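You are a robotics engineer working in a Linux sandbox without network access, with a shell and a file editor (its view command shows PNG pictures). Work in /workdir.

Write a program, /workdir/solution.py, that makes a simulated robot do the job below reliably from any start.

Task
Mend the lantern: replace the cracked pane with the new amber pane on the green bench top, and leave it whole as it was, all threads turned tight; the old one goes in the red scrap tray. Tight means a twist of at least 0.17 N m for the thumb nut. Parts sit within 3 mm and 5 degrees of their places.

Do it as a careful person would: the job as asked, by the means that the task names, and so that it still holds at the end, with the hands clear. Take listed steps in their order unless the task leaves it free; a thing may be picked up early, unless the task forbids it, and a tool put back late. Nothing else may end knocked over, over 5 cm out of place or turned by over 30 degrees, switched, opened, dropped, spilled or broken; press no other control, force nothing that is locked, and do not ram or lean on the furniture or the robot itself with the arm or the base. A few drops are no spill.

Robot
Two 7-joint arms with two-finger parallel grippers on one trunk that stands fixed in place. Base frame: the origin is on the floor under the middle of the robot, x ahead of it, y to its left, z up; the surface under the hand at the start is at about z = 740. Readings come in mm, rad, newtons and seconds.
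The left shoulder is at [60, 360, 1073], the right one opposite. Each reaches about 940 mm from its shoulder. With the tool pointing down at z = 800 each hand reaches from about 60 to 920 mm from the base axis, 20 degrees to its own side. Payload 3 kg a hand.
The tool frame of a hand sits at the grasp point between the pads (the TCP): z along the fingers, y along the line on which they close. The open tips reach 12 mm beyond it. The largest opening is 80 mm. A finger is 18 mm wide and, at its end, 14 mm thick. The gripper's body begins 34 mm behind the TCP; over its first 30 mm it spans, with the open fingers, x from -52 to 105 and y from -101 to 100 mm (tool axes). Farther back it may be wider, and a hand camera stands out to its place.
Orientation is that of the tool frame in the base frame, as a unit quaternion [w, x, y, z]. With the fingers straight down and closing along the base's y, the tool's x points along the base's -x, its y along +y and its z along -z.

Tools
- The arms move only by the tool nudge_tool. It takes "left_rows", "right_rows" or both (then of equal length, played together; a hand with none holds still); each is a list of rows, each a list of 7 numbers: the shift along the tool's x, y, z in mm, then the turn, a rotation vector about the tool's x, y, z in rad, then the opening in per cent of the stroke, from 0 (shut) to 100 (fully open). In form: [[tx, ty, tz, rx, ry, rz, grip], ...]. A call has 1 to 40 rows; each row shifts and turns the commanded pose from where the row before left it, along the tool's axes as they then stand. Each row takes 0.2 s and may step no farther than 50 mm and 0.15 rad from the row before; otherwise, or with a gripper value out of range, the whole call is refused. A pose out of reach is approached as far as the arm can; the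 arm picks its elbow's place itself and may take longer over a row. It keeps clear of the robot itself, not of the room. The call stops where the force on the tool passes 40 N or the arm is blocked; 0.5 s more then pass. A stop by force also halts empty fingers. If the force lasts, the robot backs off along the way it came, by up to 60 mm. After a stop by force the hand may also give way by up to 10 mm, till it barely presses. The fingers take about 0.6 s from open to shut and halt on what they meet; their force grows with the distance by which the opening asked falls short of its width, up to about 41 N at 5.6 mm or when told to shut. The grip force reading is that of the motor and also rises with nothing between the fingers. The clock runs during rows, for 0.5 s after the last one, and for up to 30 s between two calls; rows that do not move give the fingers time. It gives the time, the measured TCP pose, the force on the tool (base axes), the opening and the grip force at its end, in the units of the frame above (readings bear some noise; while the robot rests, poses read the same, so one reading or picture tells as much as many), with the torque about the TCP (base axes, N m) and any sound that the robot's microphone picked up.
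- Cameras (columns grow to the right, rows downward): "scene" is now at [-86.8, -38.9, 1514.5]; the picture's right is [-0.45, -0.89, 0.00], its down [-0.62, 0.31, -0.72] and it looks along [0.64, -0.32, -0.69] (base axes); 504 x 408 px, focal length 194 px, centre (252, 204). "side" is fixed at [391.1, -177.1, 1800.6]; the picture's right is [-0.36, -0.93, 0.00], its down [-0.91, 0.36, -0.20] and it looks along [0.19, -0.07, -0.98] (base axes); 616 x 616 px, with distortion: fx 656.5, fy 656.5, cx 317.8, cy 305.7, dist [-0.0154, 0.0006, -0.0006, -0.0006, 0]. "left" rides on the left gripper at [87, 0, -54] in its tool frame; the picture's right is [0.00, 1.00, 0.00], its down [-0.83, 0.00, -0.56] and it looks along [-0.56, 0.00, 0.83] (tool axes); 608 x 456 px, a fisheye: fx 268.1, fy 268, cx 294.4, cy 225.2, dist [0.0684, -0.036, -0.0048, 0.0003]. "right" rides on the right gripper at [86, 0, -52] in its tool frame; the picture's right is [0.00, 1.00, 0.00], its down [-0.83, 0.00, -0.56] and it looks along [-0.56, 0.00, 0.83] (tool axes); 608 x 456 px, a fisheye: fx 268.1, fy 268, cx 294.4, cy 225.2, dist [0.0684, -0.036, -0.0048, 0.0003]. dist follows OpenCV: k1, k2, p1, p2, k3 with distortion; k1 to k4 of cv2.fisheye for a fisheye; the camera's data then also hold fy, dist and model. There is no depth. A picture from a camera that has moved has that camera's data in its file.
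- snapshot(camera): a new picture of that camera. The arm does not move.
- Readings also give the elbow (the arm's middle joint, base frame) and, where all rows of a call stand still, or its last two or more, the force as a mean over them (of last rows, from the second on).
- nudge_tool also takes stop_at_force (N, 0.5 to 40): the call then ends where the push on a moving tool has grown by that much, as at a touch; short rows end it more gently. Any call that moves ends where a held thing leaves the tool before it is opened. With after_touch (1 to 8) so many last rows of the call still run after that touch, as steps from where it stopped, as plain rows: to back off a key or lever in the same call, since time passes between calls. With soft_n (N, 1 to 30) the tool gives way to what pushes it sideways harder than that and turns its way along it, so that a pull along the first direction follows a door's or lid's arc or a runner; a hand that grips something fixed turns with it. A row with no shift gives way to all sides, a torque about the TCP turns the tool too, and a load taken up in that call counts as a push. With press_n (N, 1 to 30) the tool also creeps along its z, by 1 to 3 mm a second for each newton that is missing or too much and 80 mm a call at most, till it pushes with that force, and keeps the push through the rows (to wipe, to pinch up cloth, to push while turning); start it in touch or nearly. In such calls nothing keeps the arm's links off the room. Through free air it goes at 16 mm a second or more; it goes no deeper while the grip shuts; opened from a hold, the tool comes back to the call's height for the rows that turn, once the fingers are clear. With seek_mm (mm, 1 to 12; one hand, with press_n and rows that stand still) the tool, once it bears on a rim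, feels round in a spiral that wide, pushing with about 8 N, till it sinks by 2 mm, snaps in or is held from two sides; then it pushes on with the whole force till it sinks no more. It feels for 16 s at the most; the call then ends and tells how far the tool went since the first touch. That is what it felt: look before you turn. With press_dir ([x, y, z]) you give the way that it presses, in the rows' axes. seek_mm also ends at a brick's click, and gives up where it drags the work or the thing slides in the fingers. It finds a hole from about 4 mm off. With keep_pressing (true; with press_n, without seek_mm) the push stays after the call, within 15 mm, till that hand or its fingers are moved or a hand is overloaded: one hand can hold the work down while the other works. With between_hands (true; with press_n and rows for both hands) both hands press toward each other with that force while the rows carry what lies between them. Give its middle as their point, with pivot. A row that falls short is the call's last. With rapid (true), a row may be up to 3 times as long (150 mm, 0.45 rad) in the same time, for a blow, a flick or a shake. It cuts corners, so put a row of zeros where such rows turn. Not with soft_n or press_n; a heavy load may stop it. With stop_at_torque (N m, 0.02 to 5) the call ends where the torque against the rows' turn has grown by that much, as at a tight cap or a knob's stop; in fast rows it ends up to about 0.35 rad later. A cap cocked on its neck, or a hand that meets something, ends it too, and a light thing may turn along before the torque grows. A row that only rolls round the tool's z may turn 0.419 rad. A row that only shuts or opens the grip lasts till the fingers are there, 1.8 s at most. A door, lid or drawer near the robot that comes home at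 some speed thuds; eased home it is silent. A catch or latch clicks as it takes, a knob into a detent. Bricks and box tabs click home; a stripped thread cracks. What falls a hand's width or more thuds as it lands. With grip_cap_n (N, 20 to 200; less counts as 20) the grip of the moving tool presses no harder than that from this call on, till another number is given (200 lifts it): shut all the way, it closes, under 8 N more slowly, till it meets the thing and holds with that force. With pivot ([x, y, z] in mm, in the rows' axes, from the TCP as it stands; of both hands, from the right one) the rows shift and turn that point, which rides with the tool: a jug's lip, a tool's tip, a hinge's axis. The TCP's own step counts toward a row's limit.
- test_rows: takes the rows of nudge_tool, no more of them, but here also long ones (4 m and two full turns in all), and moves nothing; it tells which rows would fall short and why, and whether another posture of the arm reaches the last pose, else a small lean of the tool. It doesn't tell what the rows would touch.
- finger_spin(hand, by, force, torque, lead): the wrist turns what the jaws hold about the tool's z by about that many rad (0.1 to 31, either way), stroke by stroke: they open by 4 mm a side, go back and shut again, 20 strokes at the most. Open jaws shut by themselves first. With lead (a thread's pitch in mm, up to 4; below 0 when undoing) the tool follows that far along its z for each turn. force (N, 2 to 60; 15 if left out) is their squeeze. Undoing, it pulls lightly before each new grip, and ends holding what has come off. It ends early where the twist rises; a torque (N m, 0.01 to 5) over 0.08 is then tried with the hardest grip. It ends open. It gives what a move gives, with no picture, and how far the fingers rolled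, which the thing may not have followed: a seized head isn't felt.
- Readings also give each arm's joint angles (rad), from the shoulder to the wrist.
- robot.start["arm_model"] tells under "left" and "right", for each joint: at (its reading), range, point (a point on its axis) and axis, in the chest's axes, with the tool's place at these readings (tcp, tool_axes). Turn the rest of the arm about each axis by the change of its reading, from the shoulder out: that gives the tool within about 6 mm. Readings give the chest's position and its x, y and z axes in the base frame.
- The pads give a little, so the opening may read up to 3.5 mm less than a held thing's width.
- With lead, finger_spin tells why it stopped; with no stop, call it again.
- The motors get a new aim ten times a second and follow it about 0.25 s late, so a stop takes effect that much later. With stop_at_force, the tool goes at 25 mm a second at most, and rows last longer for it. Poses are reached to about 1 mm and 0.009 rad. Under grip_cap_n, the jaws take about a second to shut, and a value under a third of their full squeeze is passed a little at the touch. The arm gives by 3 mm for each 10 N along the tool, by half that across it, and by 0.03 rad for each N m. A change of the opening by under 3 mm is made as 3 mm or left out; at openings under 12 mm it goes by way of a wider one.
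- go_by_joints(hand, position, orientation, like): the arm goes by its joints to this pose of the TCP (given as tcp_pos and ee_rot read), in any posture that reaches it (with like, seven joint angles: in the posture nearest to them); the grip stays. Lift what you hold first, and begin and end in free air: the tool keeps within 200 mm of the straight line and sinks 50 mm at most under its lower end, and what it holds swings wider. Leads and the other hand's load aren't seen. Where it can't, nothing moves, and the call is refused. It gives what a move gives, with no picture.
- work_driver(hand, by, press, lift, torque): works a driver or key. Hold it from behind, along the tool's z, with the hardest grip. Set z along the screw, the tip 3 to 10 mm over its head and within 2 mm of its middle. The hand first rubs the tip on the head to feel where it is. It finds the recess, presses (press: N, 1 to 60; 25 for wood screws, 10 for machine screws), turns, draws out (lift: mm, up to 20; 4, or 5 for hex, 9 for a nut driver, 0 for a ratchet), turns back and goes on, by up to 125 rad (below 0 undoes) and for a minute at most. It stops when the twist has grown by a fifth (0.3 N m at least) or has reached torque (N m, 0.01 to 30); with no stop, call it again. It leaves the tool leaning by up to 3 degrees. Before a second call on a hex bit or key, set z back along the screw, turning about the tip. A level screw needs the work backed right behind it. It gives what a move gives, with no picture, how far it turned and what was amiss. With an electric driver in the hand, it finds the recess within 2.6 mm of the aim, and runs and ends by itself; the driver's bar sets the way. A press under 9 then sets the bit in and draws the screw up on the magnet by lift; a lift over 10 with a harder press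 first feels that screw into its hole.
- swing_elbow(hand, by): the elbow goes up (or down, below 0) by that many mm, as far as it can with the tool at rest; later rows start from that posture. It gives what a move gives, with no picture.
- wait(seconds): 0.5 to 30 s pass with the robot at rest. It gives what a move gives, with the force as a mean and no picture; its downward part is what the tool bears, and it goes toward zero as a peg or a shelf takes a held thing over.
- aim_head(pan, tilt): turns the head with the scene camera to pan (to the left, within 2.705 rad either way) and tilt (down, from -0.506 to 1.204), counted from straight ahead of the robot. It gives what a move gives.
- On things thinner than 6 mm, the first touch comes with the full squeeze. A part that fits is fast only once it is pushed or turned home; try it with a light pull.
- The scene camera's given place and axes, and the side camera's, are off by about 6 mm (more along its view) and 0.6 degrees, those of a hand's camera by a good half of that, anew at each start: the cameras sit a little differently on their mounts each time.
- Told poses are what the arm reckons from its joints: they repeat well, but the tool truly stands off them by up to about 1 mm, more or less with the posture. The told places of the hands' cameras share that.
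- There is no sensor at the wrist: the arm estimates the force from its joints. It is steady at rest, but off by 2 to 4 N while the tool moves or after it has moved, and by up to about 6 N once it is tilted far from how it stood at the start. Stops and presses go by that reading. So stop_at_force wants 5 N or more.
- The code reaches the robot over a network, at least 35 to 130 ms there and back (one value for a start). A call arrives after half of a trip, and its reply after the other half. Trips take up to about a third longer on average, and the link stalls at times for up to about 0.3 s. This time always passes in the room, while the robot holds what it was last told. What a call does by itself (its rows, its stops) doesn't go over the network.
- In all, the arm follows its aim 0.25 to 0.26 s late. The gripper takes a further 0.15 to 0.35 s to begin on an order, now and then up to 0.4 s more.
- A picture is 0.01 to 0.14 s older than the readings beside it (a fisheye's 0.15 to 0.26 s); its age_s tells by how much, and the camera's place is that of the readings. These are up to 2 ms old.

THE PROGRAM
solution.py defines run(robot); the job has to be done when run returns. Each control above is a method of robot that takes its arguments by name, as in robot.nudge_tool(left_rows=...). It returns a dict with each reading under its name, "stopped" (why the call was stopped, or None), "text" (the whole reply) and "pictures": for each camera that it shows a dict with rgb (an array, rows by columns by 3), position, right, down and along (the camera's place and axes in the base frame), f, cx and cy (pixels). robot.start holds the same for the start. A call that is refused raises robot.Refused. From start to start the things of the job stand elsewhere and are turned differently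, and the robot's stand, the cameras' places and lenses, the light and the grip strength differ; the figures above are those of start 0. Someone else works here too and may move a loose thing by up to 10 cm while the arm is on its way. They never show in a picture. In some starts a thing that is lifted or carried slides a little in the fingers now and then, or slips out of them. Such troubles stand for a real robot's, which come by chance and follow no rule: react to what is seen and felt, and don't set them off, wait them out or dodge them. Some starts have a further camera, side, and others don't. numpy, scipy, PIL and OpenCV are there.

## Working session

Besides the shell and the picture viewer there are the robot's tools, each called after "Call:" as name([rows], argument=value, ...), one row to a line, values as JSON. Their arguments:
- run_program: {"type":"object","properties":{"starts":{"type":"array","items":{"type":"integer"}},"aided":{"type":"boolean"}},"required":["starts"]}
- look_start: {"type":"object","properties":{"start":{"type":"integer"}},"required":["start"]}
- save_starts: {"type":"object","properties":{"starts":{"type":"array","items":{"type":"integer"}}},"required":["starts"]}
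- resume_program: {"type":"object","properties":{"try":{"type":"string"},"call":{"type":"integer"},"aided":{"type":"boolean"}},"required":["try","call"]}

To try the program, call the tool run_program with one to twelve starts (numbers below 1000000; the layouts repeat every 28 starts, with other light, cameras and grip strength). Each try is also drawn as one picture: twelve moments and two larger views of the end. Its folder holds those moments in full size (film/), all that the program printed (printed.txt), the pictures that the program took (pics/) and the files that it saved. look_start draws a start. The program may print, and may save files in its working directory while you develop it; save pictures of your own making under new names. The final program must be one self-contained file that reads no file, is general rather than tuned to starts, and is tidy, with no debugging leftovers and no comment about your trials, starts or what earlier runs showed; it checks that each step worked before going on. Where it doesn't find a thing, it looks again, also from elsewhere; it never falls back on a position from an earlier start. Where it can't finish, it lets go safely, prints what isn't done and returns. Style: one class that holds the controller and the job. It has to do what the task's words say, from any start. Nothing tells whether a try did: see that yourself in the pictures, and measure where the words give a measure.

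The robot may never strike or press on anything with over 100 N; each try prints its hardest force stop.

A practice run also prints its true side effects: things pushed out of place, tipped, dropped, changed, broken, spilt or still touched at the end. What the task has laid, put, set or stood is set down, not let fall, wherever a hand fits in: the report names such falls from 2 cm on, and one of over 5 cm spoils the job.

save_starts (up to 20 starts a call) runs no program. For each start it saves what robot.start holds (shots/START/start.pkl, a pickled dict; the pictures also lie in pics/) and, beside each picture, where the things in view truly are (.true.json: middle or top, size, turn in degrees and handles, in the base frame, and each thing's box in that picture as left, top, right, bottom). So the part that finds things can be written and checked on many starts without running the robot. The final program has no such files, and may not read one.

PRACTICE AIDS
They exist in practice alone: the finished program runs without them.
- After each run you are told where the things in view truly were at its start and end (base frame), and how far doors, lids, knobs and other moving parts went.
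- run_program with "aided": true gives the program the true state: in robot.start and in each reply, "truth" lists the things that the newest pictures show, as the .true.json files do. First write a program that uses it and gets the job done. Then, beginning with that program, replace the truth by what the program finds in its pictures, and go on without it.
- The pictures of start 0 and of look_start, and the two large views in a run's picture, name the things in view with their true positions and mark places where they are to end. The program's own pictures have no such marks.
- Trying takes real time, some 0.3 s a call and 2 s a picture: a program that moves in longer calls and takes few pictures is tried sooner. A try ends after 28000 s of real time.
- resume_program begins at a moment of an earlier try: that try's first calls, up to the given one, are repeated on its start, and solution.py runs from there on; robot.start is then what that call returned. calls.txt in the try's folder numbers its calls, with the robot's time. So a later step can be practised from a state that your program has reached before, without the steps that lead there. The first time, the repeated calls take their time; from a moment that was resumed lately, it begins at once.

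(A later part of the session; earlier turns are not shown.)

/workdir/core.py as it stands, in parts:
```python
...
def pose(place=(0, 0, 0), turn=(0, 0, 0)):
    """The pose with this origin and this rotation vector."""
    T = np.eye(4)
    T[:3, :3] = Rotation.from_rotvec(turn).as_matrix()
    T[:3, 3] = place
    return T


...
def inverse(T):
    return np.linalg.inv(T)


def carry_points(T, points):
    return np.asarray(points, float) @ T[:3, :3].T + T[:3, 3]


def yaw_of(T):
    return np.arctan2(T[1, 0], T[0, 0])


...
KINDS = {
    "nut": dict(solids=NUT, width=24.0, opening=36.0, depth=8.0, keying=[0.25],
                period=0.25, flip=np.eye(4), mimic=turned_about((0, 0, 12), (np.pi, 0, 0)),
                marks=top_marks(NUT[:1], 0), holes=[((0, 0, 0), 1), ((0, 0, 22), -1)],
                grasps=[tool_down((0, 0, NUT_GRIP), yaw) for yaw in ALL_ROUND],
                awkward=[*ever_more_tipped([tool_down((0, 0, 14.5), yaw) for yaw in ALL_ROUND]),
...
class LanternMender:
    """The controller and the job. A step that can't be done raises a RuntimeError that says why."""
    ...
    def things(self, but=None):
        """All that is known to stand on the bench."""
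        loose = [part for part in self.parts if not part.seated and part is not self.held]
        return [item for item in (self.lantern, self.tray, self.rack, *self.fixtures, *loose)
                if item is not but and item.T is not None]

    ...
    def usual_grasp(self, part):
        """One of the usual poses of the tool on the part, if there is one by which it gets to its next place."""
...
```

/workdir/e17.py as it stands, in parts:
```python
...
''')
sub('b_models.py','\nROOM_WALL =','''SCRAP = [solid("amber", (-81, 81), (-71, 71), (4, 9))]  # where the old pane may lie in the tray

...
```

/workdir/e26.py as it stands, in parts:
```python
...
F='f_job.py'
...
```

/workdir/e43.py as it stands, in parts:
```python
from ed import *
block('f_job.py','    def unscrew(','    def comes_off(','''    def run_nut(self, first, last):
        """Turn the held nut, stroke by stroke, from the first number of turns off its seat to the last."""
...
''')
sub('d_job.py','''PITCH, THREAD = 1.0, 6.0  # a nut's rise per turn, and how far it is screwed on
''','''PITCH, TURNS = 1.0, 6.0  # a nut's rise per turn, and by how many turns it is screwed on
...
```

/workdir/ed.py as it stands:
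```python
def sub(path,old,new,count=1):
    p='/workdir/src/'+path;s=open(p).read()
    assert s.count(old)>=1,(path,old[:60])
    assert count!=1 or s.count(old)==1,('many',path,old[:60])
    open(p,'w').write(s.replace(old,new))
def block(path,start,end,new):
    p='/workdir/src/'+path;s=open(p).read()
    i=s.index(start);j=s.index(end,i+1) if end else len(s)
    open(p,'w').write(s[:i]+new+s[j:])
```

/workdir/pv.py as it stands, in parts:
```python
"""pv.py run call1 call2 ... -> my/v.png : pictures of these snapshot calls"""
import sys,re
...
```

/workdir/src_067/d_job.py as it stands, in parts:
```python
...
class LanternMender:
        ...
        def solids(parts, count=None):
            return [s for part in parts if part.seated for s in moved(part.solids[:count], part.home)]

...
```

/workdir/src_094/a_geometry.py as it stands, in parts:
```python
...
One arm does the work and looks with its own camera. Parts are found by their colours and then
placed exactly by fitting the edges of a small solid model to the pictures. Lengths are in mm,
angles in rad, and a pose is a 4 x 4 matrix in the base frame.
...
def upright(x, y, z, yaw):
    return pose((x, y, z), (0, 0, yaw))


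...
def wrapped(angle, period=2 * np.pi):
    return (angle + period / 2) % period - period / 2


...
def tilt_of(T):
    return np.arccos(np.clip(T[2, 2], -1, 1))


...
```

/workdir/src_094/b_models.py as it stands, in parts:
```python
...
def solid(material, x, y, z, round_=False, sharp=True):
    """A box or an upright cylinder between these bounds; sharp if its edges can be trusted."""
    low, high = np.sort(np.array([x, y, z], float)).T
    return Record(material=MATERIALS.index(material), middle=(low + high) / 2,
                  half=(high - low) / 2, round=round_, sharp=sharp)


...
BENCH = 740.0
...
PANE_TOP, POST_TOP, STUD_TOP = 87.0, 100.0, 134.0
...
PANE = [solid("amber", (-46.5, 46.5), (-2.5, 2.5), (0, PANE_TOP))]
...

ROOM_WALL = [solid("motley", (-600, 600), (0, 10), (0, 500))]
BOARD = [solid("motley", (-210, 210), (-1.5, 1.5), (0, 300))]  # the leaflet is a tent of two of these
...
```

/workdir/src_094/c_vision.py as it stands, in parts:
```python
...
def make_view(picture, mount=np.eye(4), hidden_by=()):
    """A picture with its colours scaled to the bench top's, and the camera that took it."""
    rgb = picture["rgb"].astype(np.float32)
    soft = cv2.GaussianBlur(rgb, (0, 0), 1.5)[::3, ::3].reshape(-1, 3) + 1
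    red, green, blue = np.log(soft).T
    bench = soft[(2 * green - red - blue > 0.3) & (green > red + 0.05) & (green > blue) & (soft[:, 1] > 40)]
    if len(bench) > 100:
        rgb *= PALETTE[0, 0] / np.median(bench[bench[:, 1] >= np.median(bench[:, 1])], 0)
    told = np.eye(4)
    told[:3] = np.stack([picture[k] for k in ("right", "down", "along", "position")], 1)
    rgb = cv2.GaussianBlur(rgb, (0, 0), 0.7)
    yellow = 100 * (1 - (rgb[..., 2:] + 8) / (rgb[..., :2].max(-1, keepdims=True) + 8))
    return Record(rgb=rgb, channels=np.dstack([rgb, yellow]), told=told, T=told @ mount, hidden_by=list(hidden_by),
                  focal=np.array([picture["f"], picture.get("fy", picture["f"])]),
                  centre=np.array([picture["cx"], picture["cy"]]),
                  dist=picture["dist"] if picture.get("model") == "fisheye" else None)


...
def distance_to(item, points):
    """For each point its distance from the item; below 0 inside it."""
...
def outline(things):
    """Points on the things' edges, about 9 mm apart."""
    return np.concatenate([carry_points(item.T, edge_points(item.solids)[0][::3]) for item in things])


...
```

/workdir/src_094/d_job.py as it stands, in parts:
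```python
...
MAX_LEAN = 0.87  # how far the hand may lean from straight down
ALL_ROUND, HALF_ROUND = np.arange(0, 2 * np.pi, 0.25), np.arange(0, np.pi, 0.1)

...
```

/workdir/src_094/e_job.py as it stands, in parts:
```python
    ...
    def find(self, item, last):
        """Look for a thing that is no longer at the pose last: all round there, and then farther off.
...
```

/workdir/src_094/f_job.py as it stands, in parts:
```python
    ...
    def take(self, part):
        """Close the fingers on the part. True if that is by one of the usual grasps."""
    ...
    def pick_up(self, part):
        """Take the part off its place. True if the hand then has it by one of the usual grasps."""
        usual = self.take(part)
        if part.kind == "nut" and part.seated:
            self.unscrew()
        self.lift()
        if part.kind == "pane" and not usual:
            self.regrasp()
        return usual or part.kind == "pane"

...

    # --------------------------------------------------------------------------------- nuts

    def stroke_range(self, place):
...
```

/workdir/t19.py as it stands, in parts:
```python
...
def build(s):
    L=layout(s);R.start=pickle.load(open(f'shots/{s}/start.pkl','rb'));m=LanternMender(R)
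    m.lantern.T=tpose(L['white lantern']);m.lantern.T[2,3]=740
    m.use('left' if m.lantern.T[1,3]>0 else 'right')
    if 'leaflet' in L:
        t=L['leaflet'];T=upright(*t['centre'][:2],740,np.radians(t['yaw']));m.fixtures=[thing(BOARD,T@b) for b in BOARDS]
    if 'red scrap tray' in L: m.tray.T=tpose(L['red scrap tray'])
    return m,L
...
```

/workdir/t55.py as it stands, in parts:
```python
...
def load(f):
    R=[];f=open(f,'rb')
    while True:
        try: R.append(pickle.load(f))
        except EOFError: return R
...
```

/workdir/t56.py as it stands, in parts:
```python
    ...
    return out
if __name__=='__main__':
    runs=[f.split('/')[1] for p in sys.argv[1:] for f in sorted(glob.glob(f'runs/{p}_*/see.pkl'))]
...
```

```bash
cd /workdir && grep -n "^def \|^[A-Z_]* = " src/c_vision.py; sed -n '/^def fit(/,/^def [a-z_]*(/p;/^def plan_view(/,/^def [a-z_]*(/p;/^def pane_shift(/,/^def [a-z_]*(/p' src/c_vision.py; cat t60.py | head -40
```

```text
4:FLAT = (20, 20, 0, 0, 0, 0.3)  # the play of a thing that stands on the bench
5:LOOSE = (10, 10, 8, 0.15, 0.15, 0.3)  # and of one that has fallen
6:SNUG = (0.5, 0.5, 0.5, 0.005, 0.005, 0.01)  # and of one that sits in its place
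7:CELL = 4.0  # the grid of the map of the bench
8:INSET = 1.5  # how far inside a part's edges its colour is looked for
11:def make_view(picture, mount=np.eye(4), hidden_by=()):
29:def remounted(views, mount):
34:def lens(view, angle):
41:def project(view, points, T=None):
49:def rays_through(view, pixels):
56:def in_picture(view, pixels, margin=3):
64:def sample(image, pixels):
69:def cast(origin, rays, things):
97:def edge_points(solids, eye=np.zeros(3)):
124:def find_edges(view, item, others, reach):
158:def fit(item, views, others=(), play=FLAT, reaches=(8, 5, 3, 2, 2), axes=None, mount_play=(0,) * 6):
195:def likeness(view, material):
203:def level_grid(middle, cells, step):
209:def visible(view, points, things=()):
217:def plan_view(view, material, grid, others=()):
222:def survey(views, material, grid, others):
228:def top_marks(solids, ground=None, rim=8.0):
249:def leaflet_marks():
260:def search(views, marks, around, radius, yaws, others=(), step=2.5, count=3):
283:def tally(views, solids, things, points):
299:def sightings(views, solids, things, around, step=7.0):
310:def tumbled_poses(views, solids, things, place):
335:def hole_evidence(views, item, holes, things):
348:def crack_share(view, T, things):
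360:def pane_shows(views, T, things):
366:def pane_shift(view, T):
374:def distance_to(item, points):
386:def outline(things):
391:def probes(solids):
402:def size_of(solids):
407:def footprint(item, corner):
def fit(item, views, others=(), play=FLAT, reaches=(8, 5, 3, 2, 2), axes=None, mount_play=(0,) * 6):
    """Move the item, and with mount_play also the camera on its mount, till the edges agree.
    play is how far it may be off along and about level axes, or those given. Gives the pose, the
    mount, the share of the edges that were found where they are due, and their number."""
    axes = levelled(item.T) if axes is None else axes
    offset, mount = inverse(axes) @ item.T, inverse(views[0].told) @ views[0].T
    spread = np.array([*play, *mount_play], float)
    if all(s.round for s in item.solids) and abs(offset[2, 2]) > 0.9:
        spread[5] = 0
    free = np.flatnonzero(spread)
    state = np.zeros(12)

    def placed(s):
        return axes @ pose(s[:3], s[3:6]) @ offset

    def misses(s, found):
        T, camera = placed(s), mount @ pose(s[6:9], s[9:])
        return np.concatenate([((project(v, carry_points(T, points), v.told @ camera) - pixels) * normals).sum(1)
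                               for v, (points, pixels, normals, _) in zip(views, found)])

    for reach in reaches:
        found = [find_edges(view, thing(item.solids, placed(state)), others, reach) for view in views]
        weights = np.concatenate([f[3] for f in found])
        if (weights > 0).sum() < 8:
            return Record(T=item.T, mount=mount, share=0.0, count=0)
        for _ in range(3):
            miss = misses(state, found)
            slopes = np.stack([(misses(state + np.eye(12)[k] * spread[k] * 1e-3, found) - miss) * 1e3 for k in free], 1)
            trust = weights / (1 + (miss / (0.3 * reach)) ** 2)
            normal = slopes.T @ (slopes * trust[:, None]) + np.eye(len(free))
            gradient = slopes.T @ (trust * miss) + state[free] / spread[free]
            state[free] -= spread[free] * np.linalg.solve(normal, gradient)
        views = remounted(views, mount @ pose(state[6:9], state[9:]))
    agreed = (np.abs(misses(state, found)) < 1.0) & (weights > 0)
    return Record(T=placed(state), mount=mount @ pose(state[6:9], state[9:]), share=agreed.mean(), count=agreed.sum())


def likeness(view, material):
def plan_view(view, material, grid, others=()):
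    """The likeness to the material at each point of the grid; 0 where the point can't be seen."""
    return sample(likeness(view, material), project(view, grid)) * visible(view, grid, others)


def survey(views, material, grid, others):
def pane_shift(view, T):
    """How far a pane that is seen edge-on stands from T along its length, by where its foot ends."""
    side = np.sign(carry_points(inverse(T), view.T[:3, 3])[0])
    along = np.arange(26.5, 66.6, 0.25)
    red, green, _ = sample(view.rgb, project(view, carry_points(T, np.outer(side * along, (1, 0, 0))))[None])[0].T
    return side * (along[2 + np.argmax((red - green)[:-4] - (red - green)[4:])] - 46.5)


def distance_to(item, points):
import sys,pickle,time,glob,numpy as np
sys.path.insert(0,'/workdir')
from core import *
np.set_printoptions(suppress=True,precision=2,linewidth=200)
def mk(ck):
    v=pickle.load(open(ck,'rb'))['vars'];m=LanternMender.__new__(LanternMender);m.__dict__.update(v)
    for p in m.parts: s=p.solids;vars(p).update(KINDS[p.kind]);vars(p).setdefault('misses',[]);p.solids=s
    m.can_follow=lambda T:True
    return m
seen={}
for f in sorted(glob.glob('runs/0[678]*_start*/ck5.pkl')):
    s=int(f.split('start')[1].split('/')[0]);seen[s%28]=f
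for L in sorted(seen):
    m=mk(seen[L]);p=m.old_pane
    if not p.seated: print(L,'skip');continue
    G=m.usual_grasp(p);aw=G is None
    if aw: G=m.awkward_grasp(p);G=p.grasps[0]
    p.seated=False;m.assemble();m.held=p;m.hold=inverse(G);m.opening=0;m.aim=raised(m.lantern.T@p.home@G,130)
    options=[]
    for yaw in yaw_of(m.tray.T) + np.arange(0, 2 * np.pi, np.pi / 12):
        for back, turn in ((42, 0), (42, np.pi), (28, 0), (28, np.pi)):
            foot = upright(*m.tray.T[:2, 3], BENCH + 5.5, yaw) @ pose((0, back, 0), (0.66, 0, 0))
            goal = foot @ upright(0, 0, 0, turn) @ inverse(m.hold)
            options.append((goal, [goal, raised(goal, 40)]))
    ok=[o for o in options if all(map(m.reaches,o[1])) and min(m.rooms(o[1]))>3]
    g=m.best_of(options,3);r=g is not None and m.route(raised(g,40)) is not None
    m.held=None;p.T=None;n=m.new_pane;u=m.usual_grasp(n)
    try: a=u is None and round(lean_of(m.awkward_grasp(n)),2)
    except RuntimeError as e: a=str(e)
    print(L,seen[L][5:18],'oldawk',aw,'tray options',len(ok),'route',r,'new awkward',a)
```

```bash
cd /workdir && sed -n '374,420p' src/c_vision.py; sed -n '97,157p' src/c_vision.py; cat > t70.py <<'E'
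import sys,pickle,time,glob,numpy as np
sys.path.insert(0,'/workdir')
from core import *
np.set_printoptions(suppress=True,precision=1,linewidth=200)
def mk(ck):
    v=pickle.load(open(ck,'rb'))['vars'];m=LanternMender.__new__(LanternMender);m.__dict__.update(v)
    for p in m.parts: s=p.solids;vars(p).update(KINDS[p.kind]);vars(p).setdefault('misses',[]);p.solids=s
    m.can_follow=lambda T:True
    return m
seen={}
for f in sorted(glob.glob('runs/0[6789]*_start*/ck6.pkl')):
    s=int(f.split('start')[1].split('/')[0])
    if s not in (291,320): seen[s%28]=f
if __name__=='__main__':
  tiles=[]
  for L in sorted(seen):
    m=mk(seen[L]);b=m.bench;h=b.solids[0].half;F=b.T@pose((0,-h[1],0));n=F[:3,1]
    print(L,m.hand,seen[L][5:18],'half',h[:2],'yaw',round(np.degrees(yaw_of(b.T)),1),'edge dist',round(F[:3,3]@n,1),'x range',F[:3,3]@F[:3,0]+np.array([-h[0],h[0]]),'awk',m.new_pane.T is not None and not m.new_pane.seated and m.usual_grasp(m.new_pane) is None)
    im=np.zeros((130,260,3),np.uint8);Bi=inverse(b.T)
    def px(P): q=carry_points(Bi,P);return np.int32(np.c_[130+q[:,0]/4,65-q[:,1]/4])
    for p in px(m.cells[m.bare>0]): cv2.circle(im,tuple(map(int,p)),0,(60,110,60))
    for t in m.things()+[b]:
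        cv2.polylines(im,[cv2.convexHull(px(outline([t])))],True,(255,255,255) if t is not b else (0,0,255))
    cv2.putText(im,str(L),(2,12),0,0.45,(0,255,255));tiles.append(im)
  cv2.imwrite('my/v.png',np.vstack([np.hstack(tiles[i:i+4]) for i in range(0,28,4)]))
E
python t70.py
```

```text
def distance_to(item, points):
    """For each point its distance from the item; below 0 inside it."""
    local = carry_points(inverse(item.T), points)
    least = np.full(len(local), np.inf)
    for s in item.solids:
        beyond = np.abs(local - s.middle) - s.half
        if s.round:
            beyond = np.stack([np.linalg.norm((local - s.middle)[:, :2], axis=1) - s.half[0], beyond[:, 2]], 1)
        least = np.minimum(least, np.linalg.norm(np.maximum(beyond, 0), axis=1) + np.minimum(beyond.max(1), 0))
    return least


def outline(things):
    """Points on the things' edges, about 9 mm apart."""
    return np.concatenate([carry_points(item.T, edge_points(item.solids)[0][::3]) for item in things])


def probes(solids):
    """Points just inside the solids' edges, where their colour is due, and just outside, where it is not.
    Their weights add up to 1 and to -0.5."""
    item, groups = thing(solids, np.eye(4)), []
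    for by in (-INSET, 2 + size_of(solids) / 40):
        points = outline([thing([Record(**{**vars(s), "half": s.half + by}) for s in solids], item.T)])
        groups.append(points[distance_to(item, points) / by > 0.9])
    inner, outer = groups
    return np.concatenate(groups), np.r_[np.full(len(inner), 1 / len(inner)), np.full(len(outer), -0.5 / len(outer))]


def size_of(solids):
    """The diagonal of the box round the solids."""
    return np.linalg.norm(np.ptp(outline([thing(solids, np.eye(4))]), axis=0))


def footprint(item, corner):
    """The polygon that the item covers on a map whose first cell lies at corner."""
    return cv2.convexHull(np.round((outline([item]) - corner)[:, :2] / CELL).astype(np.int32))
def edge_points(solids, eye=np.zeros(3)):
    """Points along the solids' edges and outlines as seen from eye, and the edges' directions."""
    points, directions = [], []

    def line(middle, axis, half):
        count = max(2, int(half / 1.5))
        direction = np.eye(3)[axis]
        points.append(middle + np.outer((np.arange(count) + 0.5) / count * 2 - 1, direction * half))
        directions.append(np.tile(direction, (count, 1)))

    for s in solids:
        if s.round:
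            around = np.linspace(0, 2 * np.pi, int(8 + 3 * s.half[0]), endpoint=False)
            outward = np.stack([np.cos(around), np.sin(around), 0 * around], 1)
            toward = eye - s.middle
            graze = np.arccos(min(1.0, s.half[0] / (np.hypot(*toward[:2]) + 1e-9)))
            for sign in (-1, 1):
                points.append(s.middle + outward * s.half[0] + sign * s.half[2] * UP)
                directions.append(np.cross(UP, outward))
                line(s.middle + heading(bearing(toward) + sign * graze) * s.half[0], 2, s.half[2])
        else:
            for axis in range(3):
                for signs in ((0, 1, 1), (0, 1, -1), (0, -1, 1), (0, -1, -1)):
                    line(s.middle + np.roll(signs, axis) * s.half, axis, s.half[axis])
    return np.concatenate(points), np.concatenate(directions)


def find_edges(view, item, others, reach):
    """Look, up to reach pixels across each visible edge of the item, for the change of colour
    that is due there. Gives the model points, the pixels found, their normals and weights."""
    eye = view.T[:3, 3]
    points, directions = edge_points([s for s in item.solids if s.sharp], carry_points(inverse(item.T), eye))
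    world = carry_points(item.T, points)
    pixels = project(view, world)
    along = project(view, carry_points(item.T, points + directions)) - pixels
    normals = unit(along)[:, ::-1] * (1, -1)
    sides = np.concatenate([pixels - normals, pixels + normals])
    hits = cast(eye, rays_through(view, sides), [item, *others, *view.hidden_by])
    depth, material, top = (h.reshape(2, -1) for h in hits)
    distance = np.linalg.norm(world - eye, axis=1)
    own = cast(eye, unit(world - eye), [item, *others, *view.hidden_by])[0] > distance - 1.0
    # Brass mirrors its surroundings, so its outline is told by its yellowness alone.
    brass = np.diff((material == MATERIALS.index("brass")) * 100.0, axis=0).T
    change = np.hstack([np.diff(PALETTE[material, top.astype(int)], axis=0)[0] * (brass == 0), brass])
    keep = (own & np.isfinite(depth).any(0) & (np.linalg.norm(change, axis=1) > 25)
            & (material != MATERIALS.index("hand")).all(0) & in_picture(view, pixels, reach + 2))
    points, pixels, normals, change = points[keep], pixels[keep], normals[keep], unit(change[keep])
    if not keep.any():
        return points, pixels, normals, np.zeros(0)
    offsets = np.arange(-reach - 1.5, reach + 1.6, 0.5)
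    profile = (sample(view.channels, pixels[:, None] + normals[:, None] * offsets[:, None]) * change[:, None]).sum(-1)
    slope, offsets = profile[:, 4:] - profile[:, :-4], offsets[2:-2]
    peak = (slope[:, 1:-1] >= slope[:, :-2]) & (slope[:, 1:-1] > slope[:, 2:])
    merit = peak * np.sqrt(np.maximum(slope[:, 1:-1], 0)) / (1 + (offsets[1:-1] / reach) ** 2)
    best = merit.argmax(1) + 1
    before, here, after = (slope[np.arange(len(best)), best + k] for k in (-1, 0, 1))
    shift = offsets[best] + 0.25 * np.clip((after - before) / np.maximum(2 * here - before - after, 1e-6), -1, 1)
    weights = np.clip((here - 5) / 20, 0, 1) * (merit.max(1) > 0)
    return points, pixels + normals * shift[:, None], normals, weights


0 right 088_start308/ half [470. 270.] yaw -90.0 edge dist 352.5 x range [-199.5  740.5] awk False
1 right 088_start309/ half [470. 268.] yaw -90.0 edge dist 357.1 x range [-150.2  789.8] awk False
2 right 093_start310/ half [470. 268.] yaw -90.0 edge dist 355.1 x range [-148.  792.] awk False
3 right 093_start311/ half [450. 268.] yaw -90.0 edge dist 254.9 x range [-98.6 801.4] awk False
4 left 093_start312/ half [465.4 266.6] yaw -45.2 edge dist 405.9 x range [-150.4  780.5] awk True
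5 left 093_start313/ half [471.6 269.4] yaw -45.0 edge dist 309.7 x range [-50.1 893.2] awk False
6 right 093_start314/ half [470. 268.] yaw -90.0 edge dist 355.6 x range [-153.4  786.6] awk False
7 right 093_start315/ half [472. 268.] yaw -90.0 edge dist 252.0 x range [-204.3  739.7] awk False
8 left 093_start316/ half [471.  269.5] yaw -44.8 edge dist 357.2 x range [-95.3 846.7] awk True
9 left 073_start261/ half [469.8 266. ] yaw -44.8 edge dist 304.6 x range [-52.1 887.5] awk True
10 left 093_start318/ half [470.2 273.6] yaw -45.0 edge dist 351.9 x range [-95.  845.4] awk True
11 left 093_start319/ half [470.2 268. ] yaw -45.0 edge dist 357.5 x range [-101.8  838.6] awk True
12 left 083_start292/ half [470.2 268. ] yaw -45.0 edge dist 406.7 x range [-148.8  791.6] awk True
13 left 093_start321/ half [467.4 263.7] yaw -45.0 edge dist 309.1 x range [-48.3 886.5] awk True
14 right 083_start294/ half [475.8 269.6] yaw -89.5 edge dist 300.0 x range [-154.8  796.8] awk False
15 right 083_start295/ half [466. 270.] yaw -90.0 edge dist 305.9 x range [-99.6 832.4] awk False
16 right 083_start296/ half [472. 268.] yaw -90.0 edge dist 355.3 x range [-204.6  739.4] awk False
17 left 083_start297/ half [471.2 268.2] yaw -44.7 edge dist 402.7 x range [-147.6  794.7] awk True
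18 left 088_start298/ half [474.4 273.6] yaw -45.2 edge dist 354.5 x range [-57.7 891.2] awk True
19 left 088_start299/ half [471.6 274.3] yaw -44.5 edge dist 394.9 x range [-143.   800.1] awk False
20 right 088_start300/ half [469.6 269. ] yaw -89.6 edge dist 302.6 x range [-97.8 841.3] awk False
21 right 088_start301/ half [472. 270.] yaw -90.0 edge dist 352.5 x range [-199.3  744.7] awk False
22 right 088_start302/ half [472.5 269.6] yaw -90.3 edge dist 306.0 x range [-202.7  742.4] awk False
23 right 088_start303/ half [470. 268.] yaw -90.0 edge dist 307.1 x range [-152.3  787.7] awk False
24 left 088_start304/ half [468.8 266.6] yaw -45.0 edge dist 358.9 x range [-52.6 884.9] awk True
25 right 088_start305/ half [468. 268.] yaw -90.0 edge dist 256.6 x range [-99.7 836.3] awk False
26 left 088_start306/ half [474.4 270.8] yaw -45.0 edge dist 309.1 x range [-48.9 900. ] awk True
27 right 074_start279/ half [468. 268.] yaw -90.0 edge dist 353.9 x range [-201.9  734.1] awk False
```

View /workdir/my/v.png

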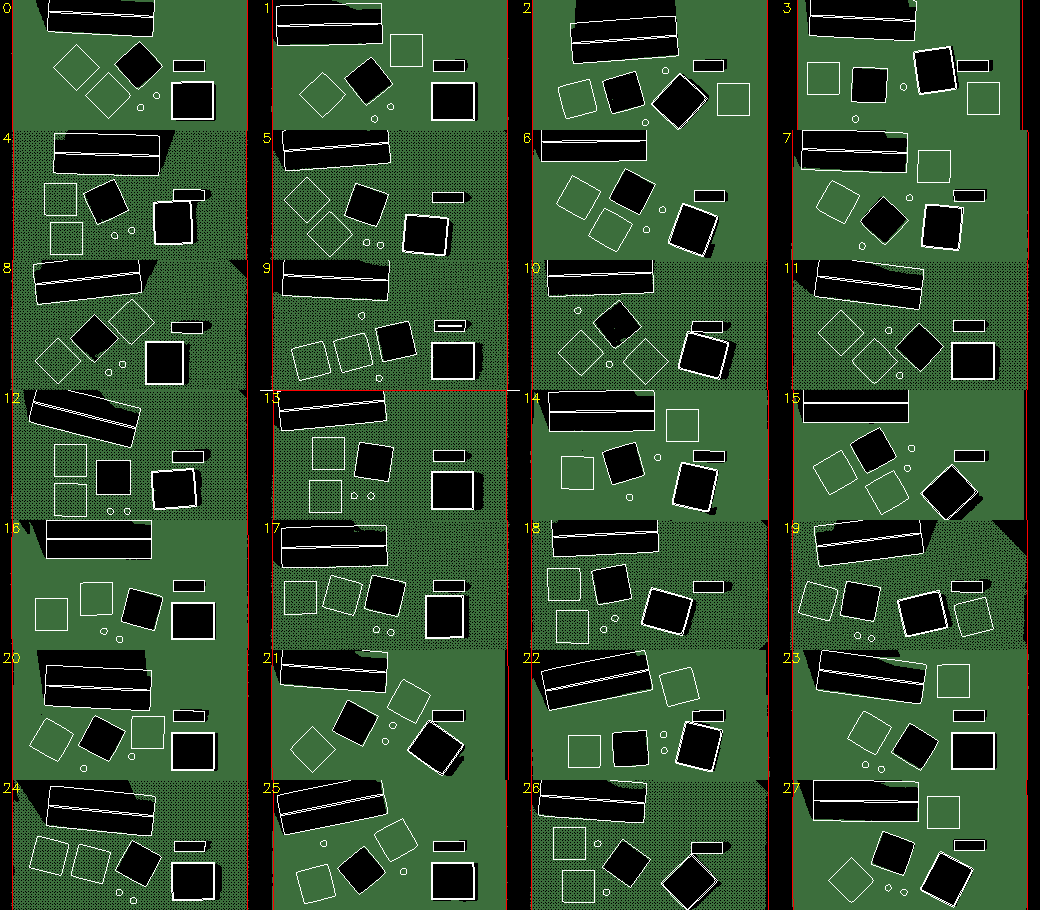

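```bash
cd /workdir && cat > t71.py <<'E'
from t70 import *
tiles=[]
for s in (313,311):
    d=f'runs/093_start{s}';ck=pickle.load(open(d+'/ck6.pkl','rb'));st=ck['start'];m=mk(d+'/ck6.pkl')
    p=st['pictures']['scene'];xs=np.arange(-100,700,2.);ys=np.arange(700,-700,-2.)
    G=np.stack([*np.meshgrid(xs,ys,indexing='ij'),np.full((len(xs),len(ys)),740.)],-1)[::-1]
    q=(G-p['position'])@np.array([p['right'],p['down'],p['along']]).T
    im=cv2.remap(np.array(p['rgb'])[...,::-1].copy(),np.float32(p['cx']+p['f']*q[...,0]/q[...,2]),np.float32(p['cy']+p['f']*q[...,1]/q[...,2]),1)
    im=np.uint8(np.clip(im*1.6,0,255))
    for x in (100,150,200,250,300): 
        r=int((698-x)/2);im[r,::6]=(0,255,255);cv2.putText(im,str(x),(2,r),0,0.4,(0,255,255))
    tiles.append(im)
cv2.imwrite('my/v.png',np.vstack(tiles))
E
python t71.py
```

```text
Traceback (most recent call last):
  File "/workdir/t71.py", line 5, in <module>
    p=st['pictures']['scene'];xs=np.arange(-100,700,2.);ys=np.arange(700,-700,-2.)
      ~~^^^^^^^^^^^^
KeyError: 'pictures'
```

View /workdir/my/v.png

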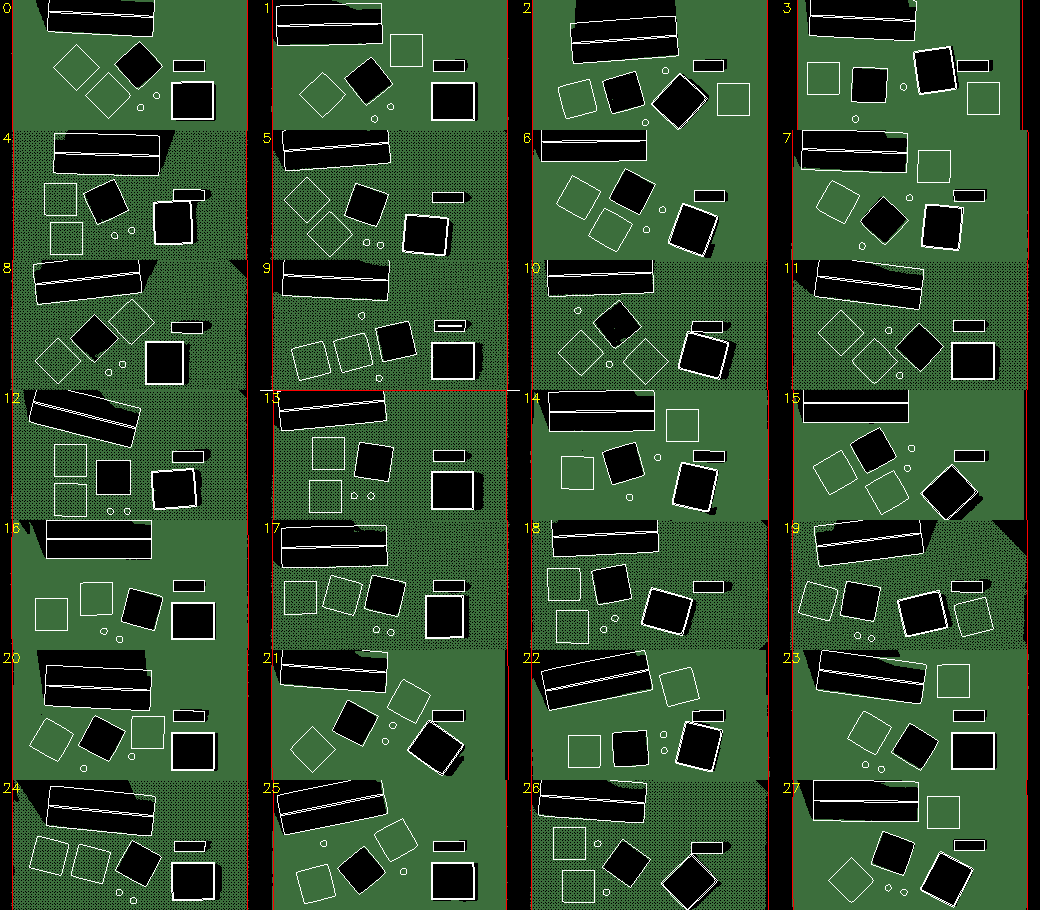

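```bash
cd /workdir && cat > t71.py <<'E'
from t70 import *
tiles=[]
for s in (5,3):
    st=pickle.load(open(f'shots/{s}/start.pkl','rb'))
    p=st['pictures']['scene'];xs=np.arange(-100,700,2.);ys=np.arange(700,-700,-2.)
    G=np.stack([*np.meshgrid(xs,ys,indexing='ij'),np.full((len(xs),len(ys)),740.)],-1)[::-1]
    q=(G-p['position'])@np.array([p['right'],p['down'],p['along']]).T
    im=cv2.remap(np.array(p['rgb'])[...,::-1].copy(),np.float32(p['cx']+p['f']*q[...,0]/q[...,2]),np.float32(p['cy']+p['f']*q[...,1]/q[...,2]),1)
    im=np.uint8(np.clip(im*1.6,0,255))
    for x in (100,150,200,250,300): 
        r=int((698-x)/2);im[r,::6]=(0,255,255);cv2.putText(im,str(x),(2,r),0,0.4,(0,255,255))
    tiles.append(im)
cv2.imwrite('my/v.png',np.vstack(tiles))
E
python t71.py
```

```text
(no output)
```

View /workdir/my/v.png

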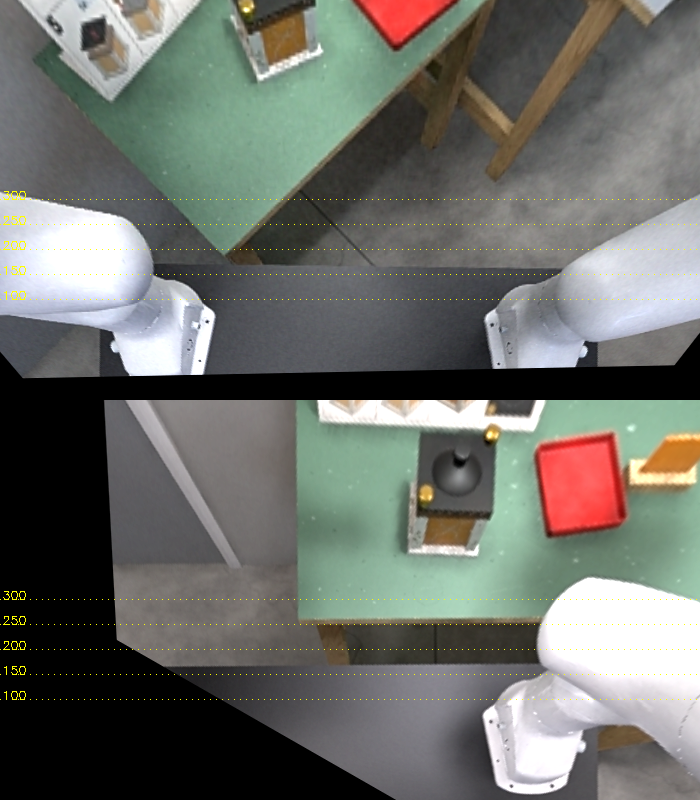

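```bash
cd /workdir && cat ed.py && cat > e45.py <<'E'
from ed import *
sub('b_models.py','''ROOM_WALL = [''','''STAND = [solid("black", (-300, 165), (-520, 520), (0, BENCH))]  # the robot's own
ROOM_WALL = [''')
sub('d_job.py','''ALL_ROUND, HALF_ROUND =''','''JUT = 26.0  # how far a lying pane is slid over the bench's edge
SCOOP, SCOOP_OPENING, SCOOP_RISE = 0.8, 44.0, 52.0  # the hand's lean, opening and way up as it raises such a pane
ALL_ROUND, HALF_ROUND =''')
sub('f_job.py','''        usual = self.take(part)
        if part.kind == "nut" and part.seated:
''','''        lies = part.kind == "pane" and part.fallen and tilt_of(part.T) > MAX_LEAN
        usual = self.take_lying(part) if lies else self.take(part)
        if part.kind == "nut" and part.seated:
''')
sub('f_job.py','''    # --------------------------------------------------------------------------------- nuts
''','''    # ------------------------------------------------------------------------- a lying pane

    def take_lying(self, pane):
        """A pane is too wide for the fingers to span. Draw it off what it leans on, slide it till its long
        side juts over the bench's front edge, and take it there. That is none of the usual grasps."""
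        for _ in range(10):
            middle, yaw = carry_points(pane.T, PANE[0].middle), yaw_of(self.bench.T)
            askew = wrapped(yaw_of(pane.T) - yaw, np.pi)
            lie = upright(*middle[:2], BENCH, yaw + askew)
            jut = PANE_TOP / 2 + distance_to(self.bench, [middle * (1, 1, 0) + (0, 0, BENCH - 1)])[0] * 0 - self.inset(lie)
            if middle[2] > BENCH + 6:
                self.draw_down(pane, lie, middle[2] - BENCH)
            elif abs(jut - JUT) > 5 or abs(askew) > 0.1:
                self.slide_to_edge(pane, lie)
            elif self.scoop(pane, lie):
                return False
            self.find(pane, pane.T)
        raise RuntimeError(f"{pane.name} lies where the fingers can't get round it")

    # --------------------------------------------------------------------------------- nuts
''')
block('f_job.py','''    def take_lying(self, pane):''','''    # --------------------------------------------------------------------------------- nuts
''','''    def take_lying(self, pane):
        """A pane is too wide for the fingers to span. Draw it off what it leans on, slide it till its long
        side juts over the bench's front edge, and take it there. That is none of the usual grasps."""
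        for _ in range(10):
            middle, yaw = carry_points(pane.T, PANE[0].middle), yaw_of(self.bench.T)
            askew = wrapped(yaw_of(pane.T) - yaw, np.pi)
            lie = upright(*middle, yaw + askew)
            if middle[2] > BENCH + 6:
                moved_on = self.draw_down(pane, lie)
            elif abs(self.jut(lie) - JUT) > 5 or abs(askew) > 0.1:
                moved_on = self.slide_to_edge(pane, lie)
            elif self.scoop(pane, lie):
                return False
            if not moved_on:
                break
            self.find(pane, pane.T)
        raise RuntimeError(f"{pane.name} lies where the fingers can't get round it")

''')
E
sed -n 1,30p ed.py >/dev/null
```

```text
def sub(path,old,new,count=1):
    p='/workdir/src/'+path;s=open(p).read()
    assert s.count(old)>=1,(path,old[:60])
    assert count!=1 or s.count(old)==1,('many',path,old[:60])
    open(p,'w').write(s.replace(old,new))
def block(path,start,end,new):
    p='/workdir/src/'+path;s=open(p).read()
    i=s.index(start);j=s.index(end,i+1) if end else len(s)
    open(p,'w').write(s[:i]+new+s[j:])
```

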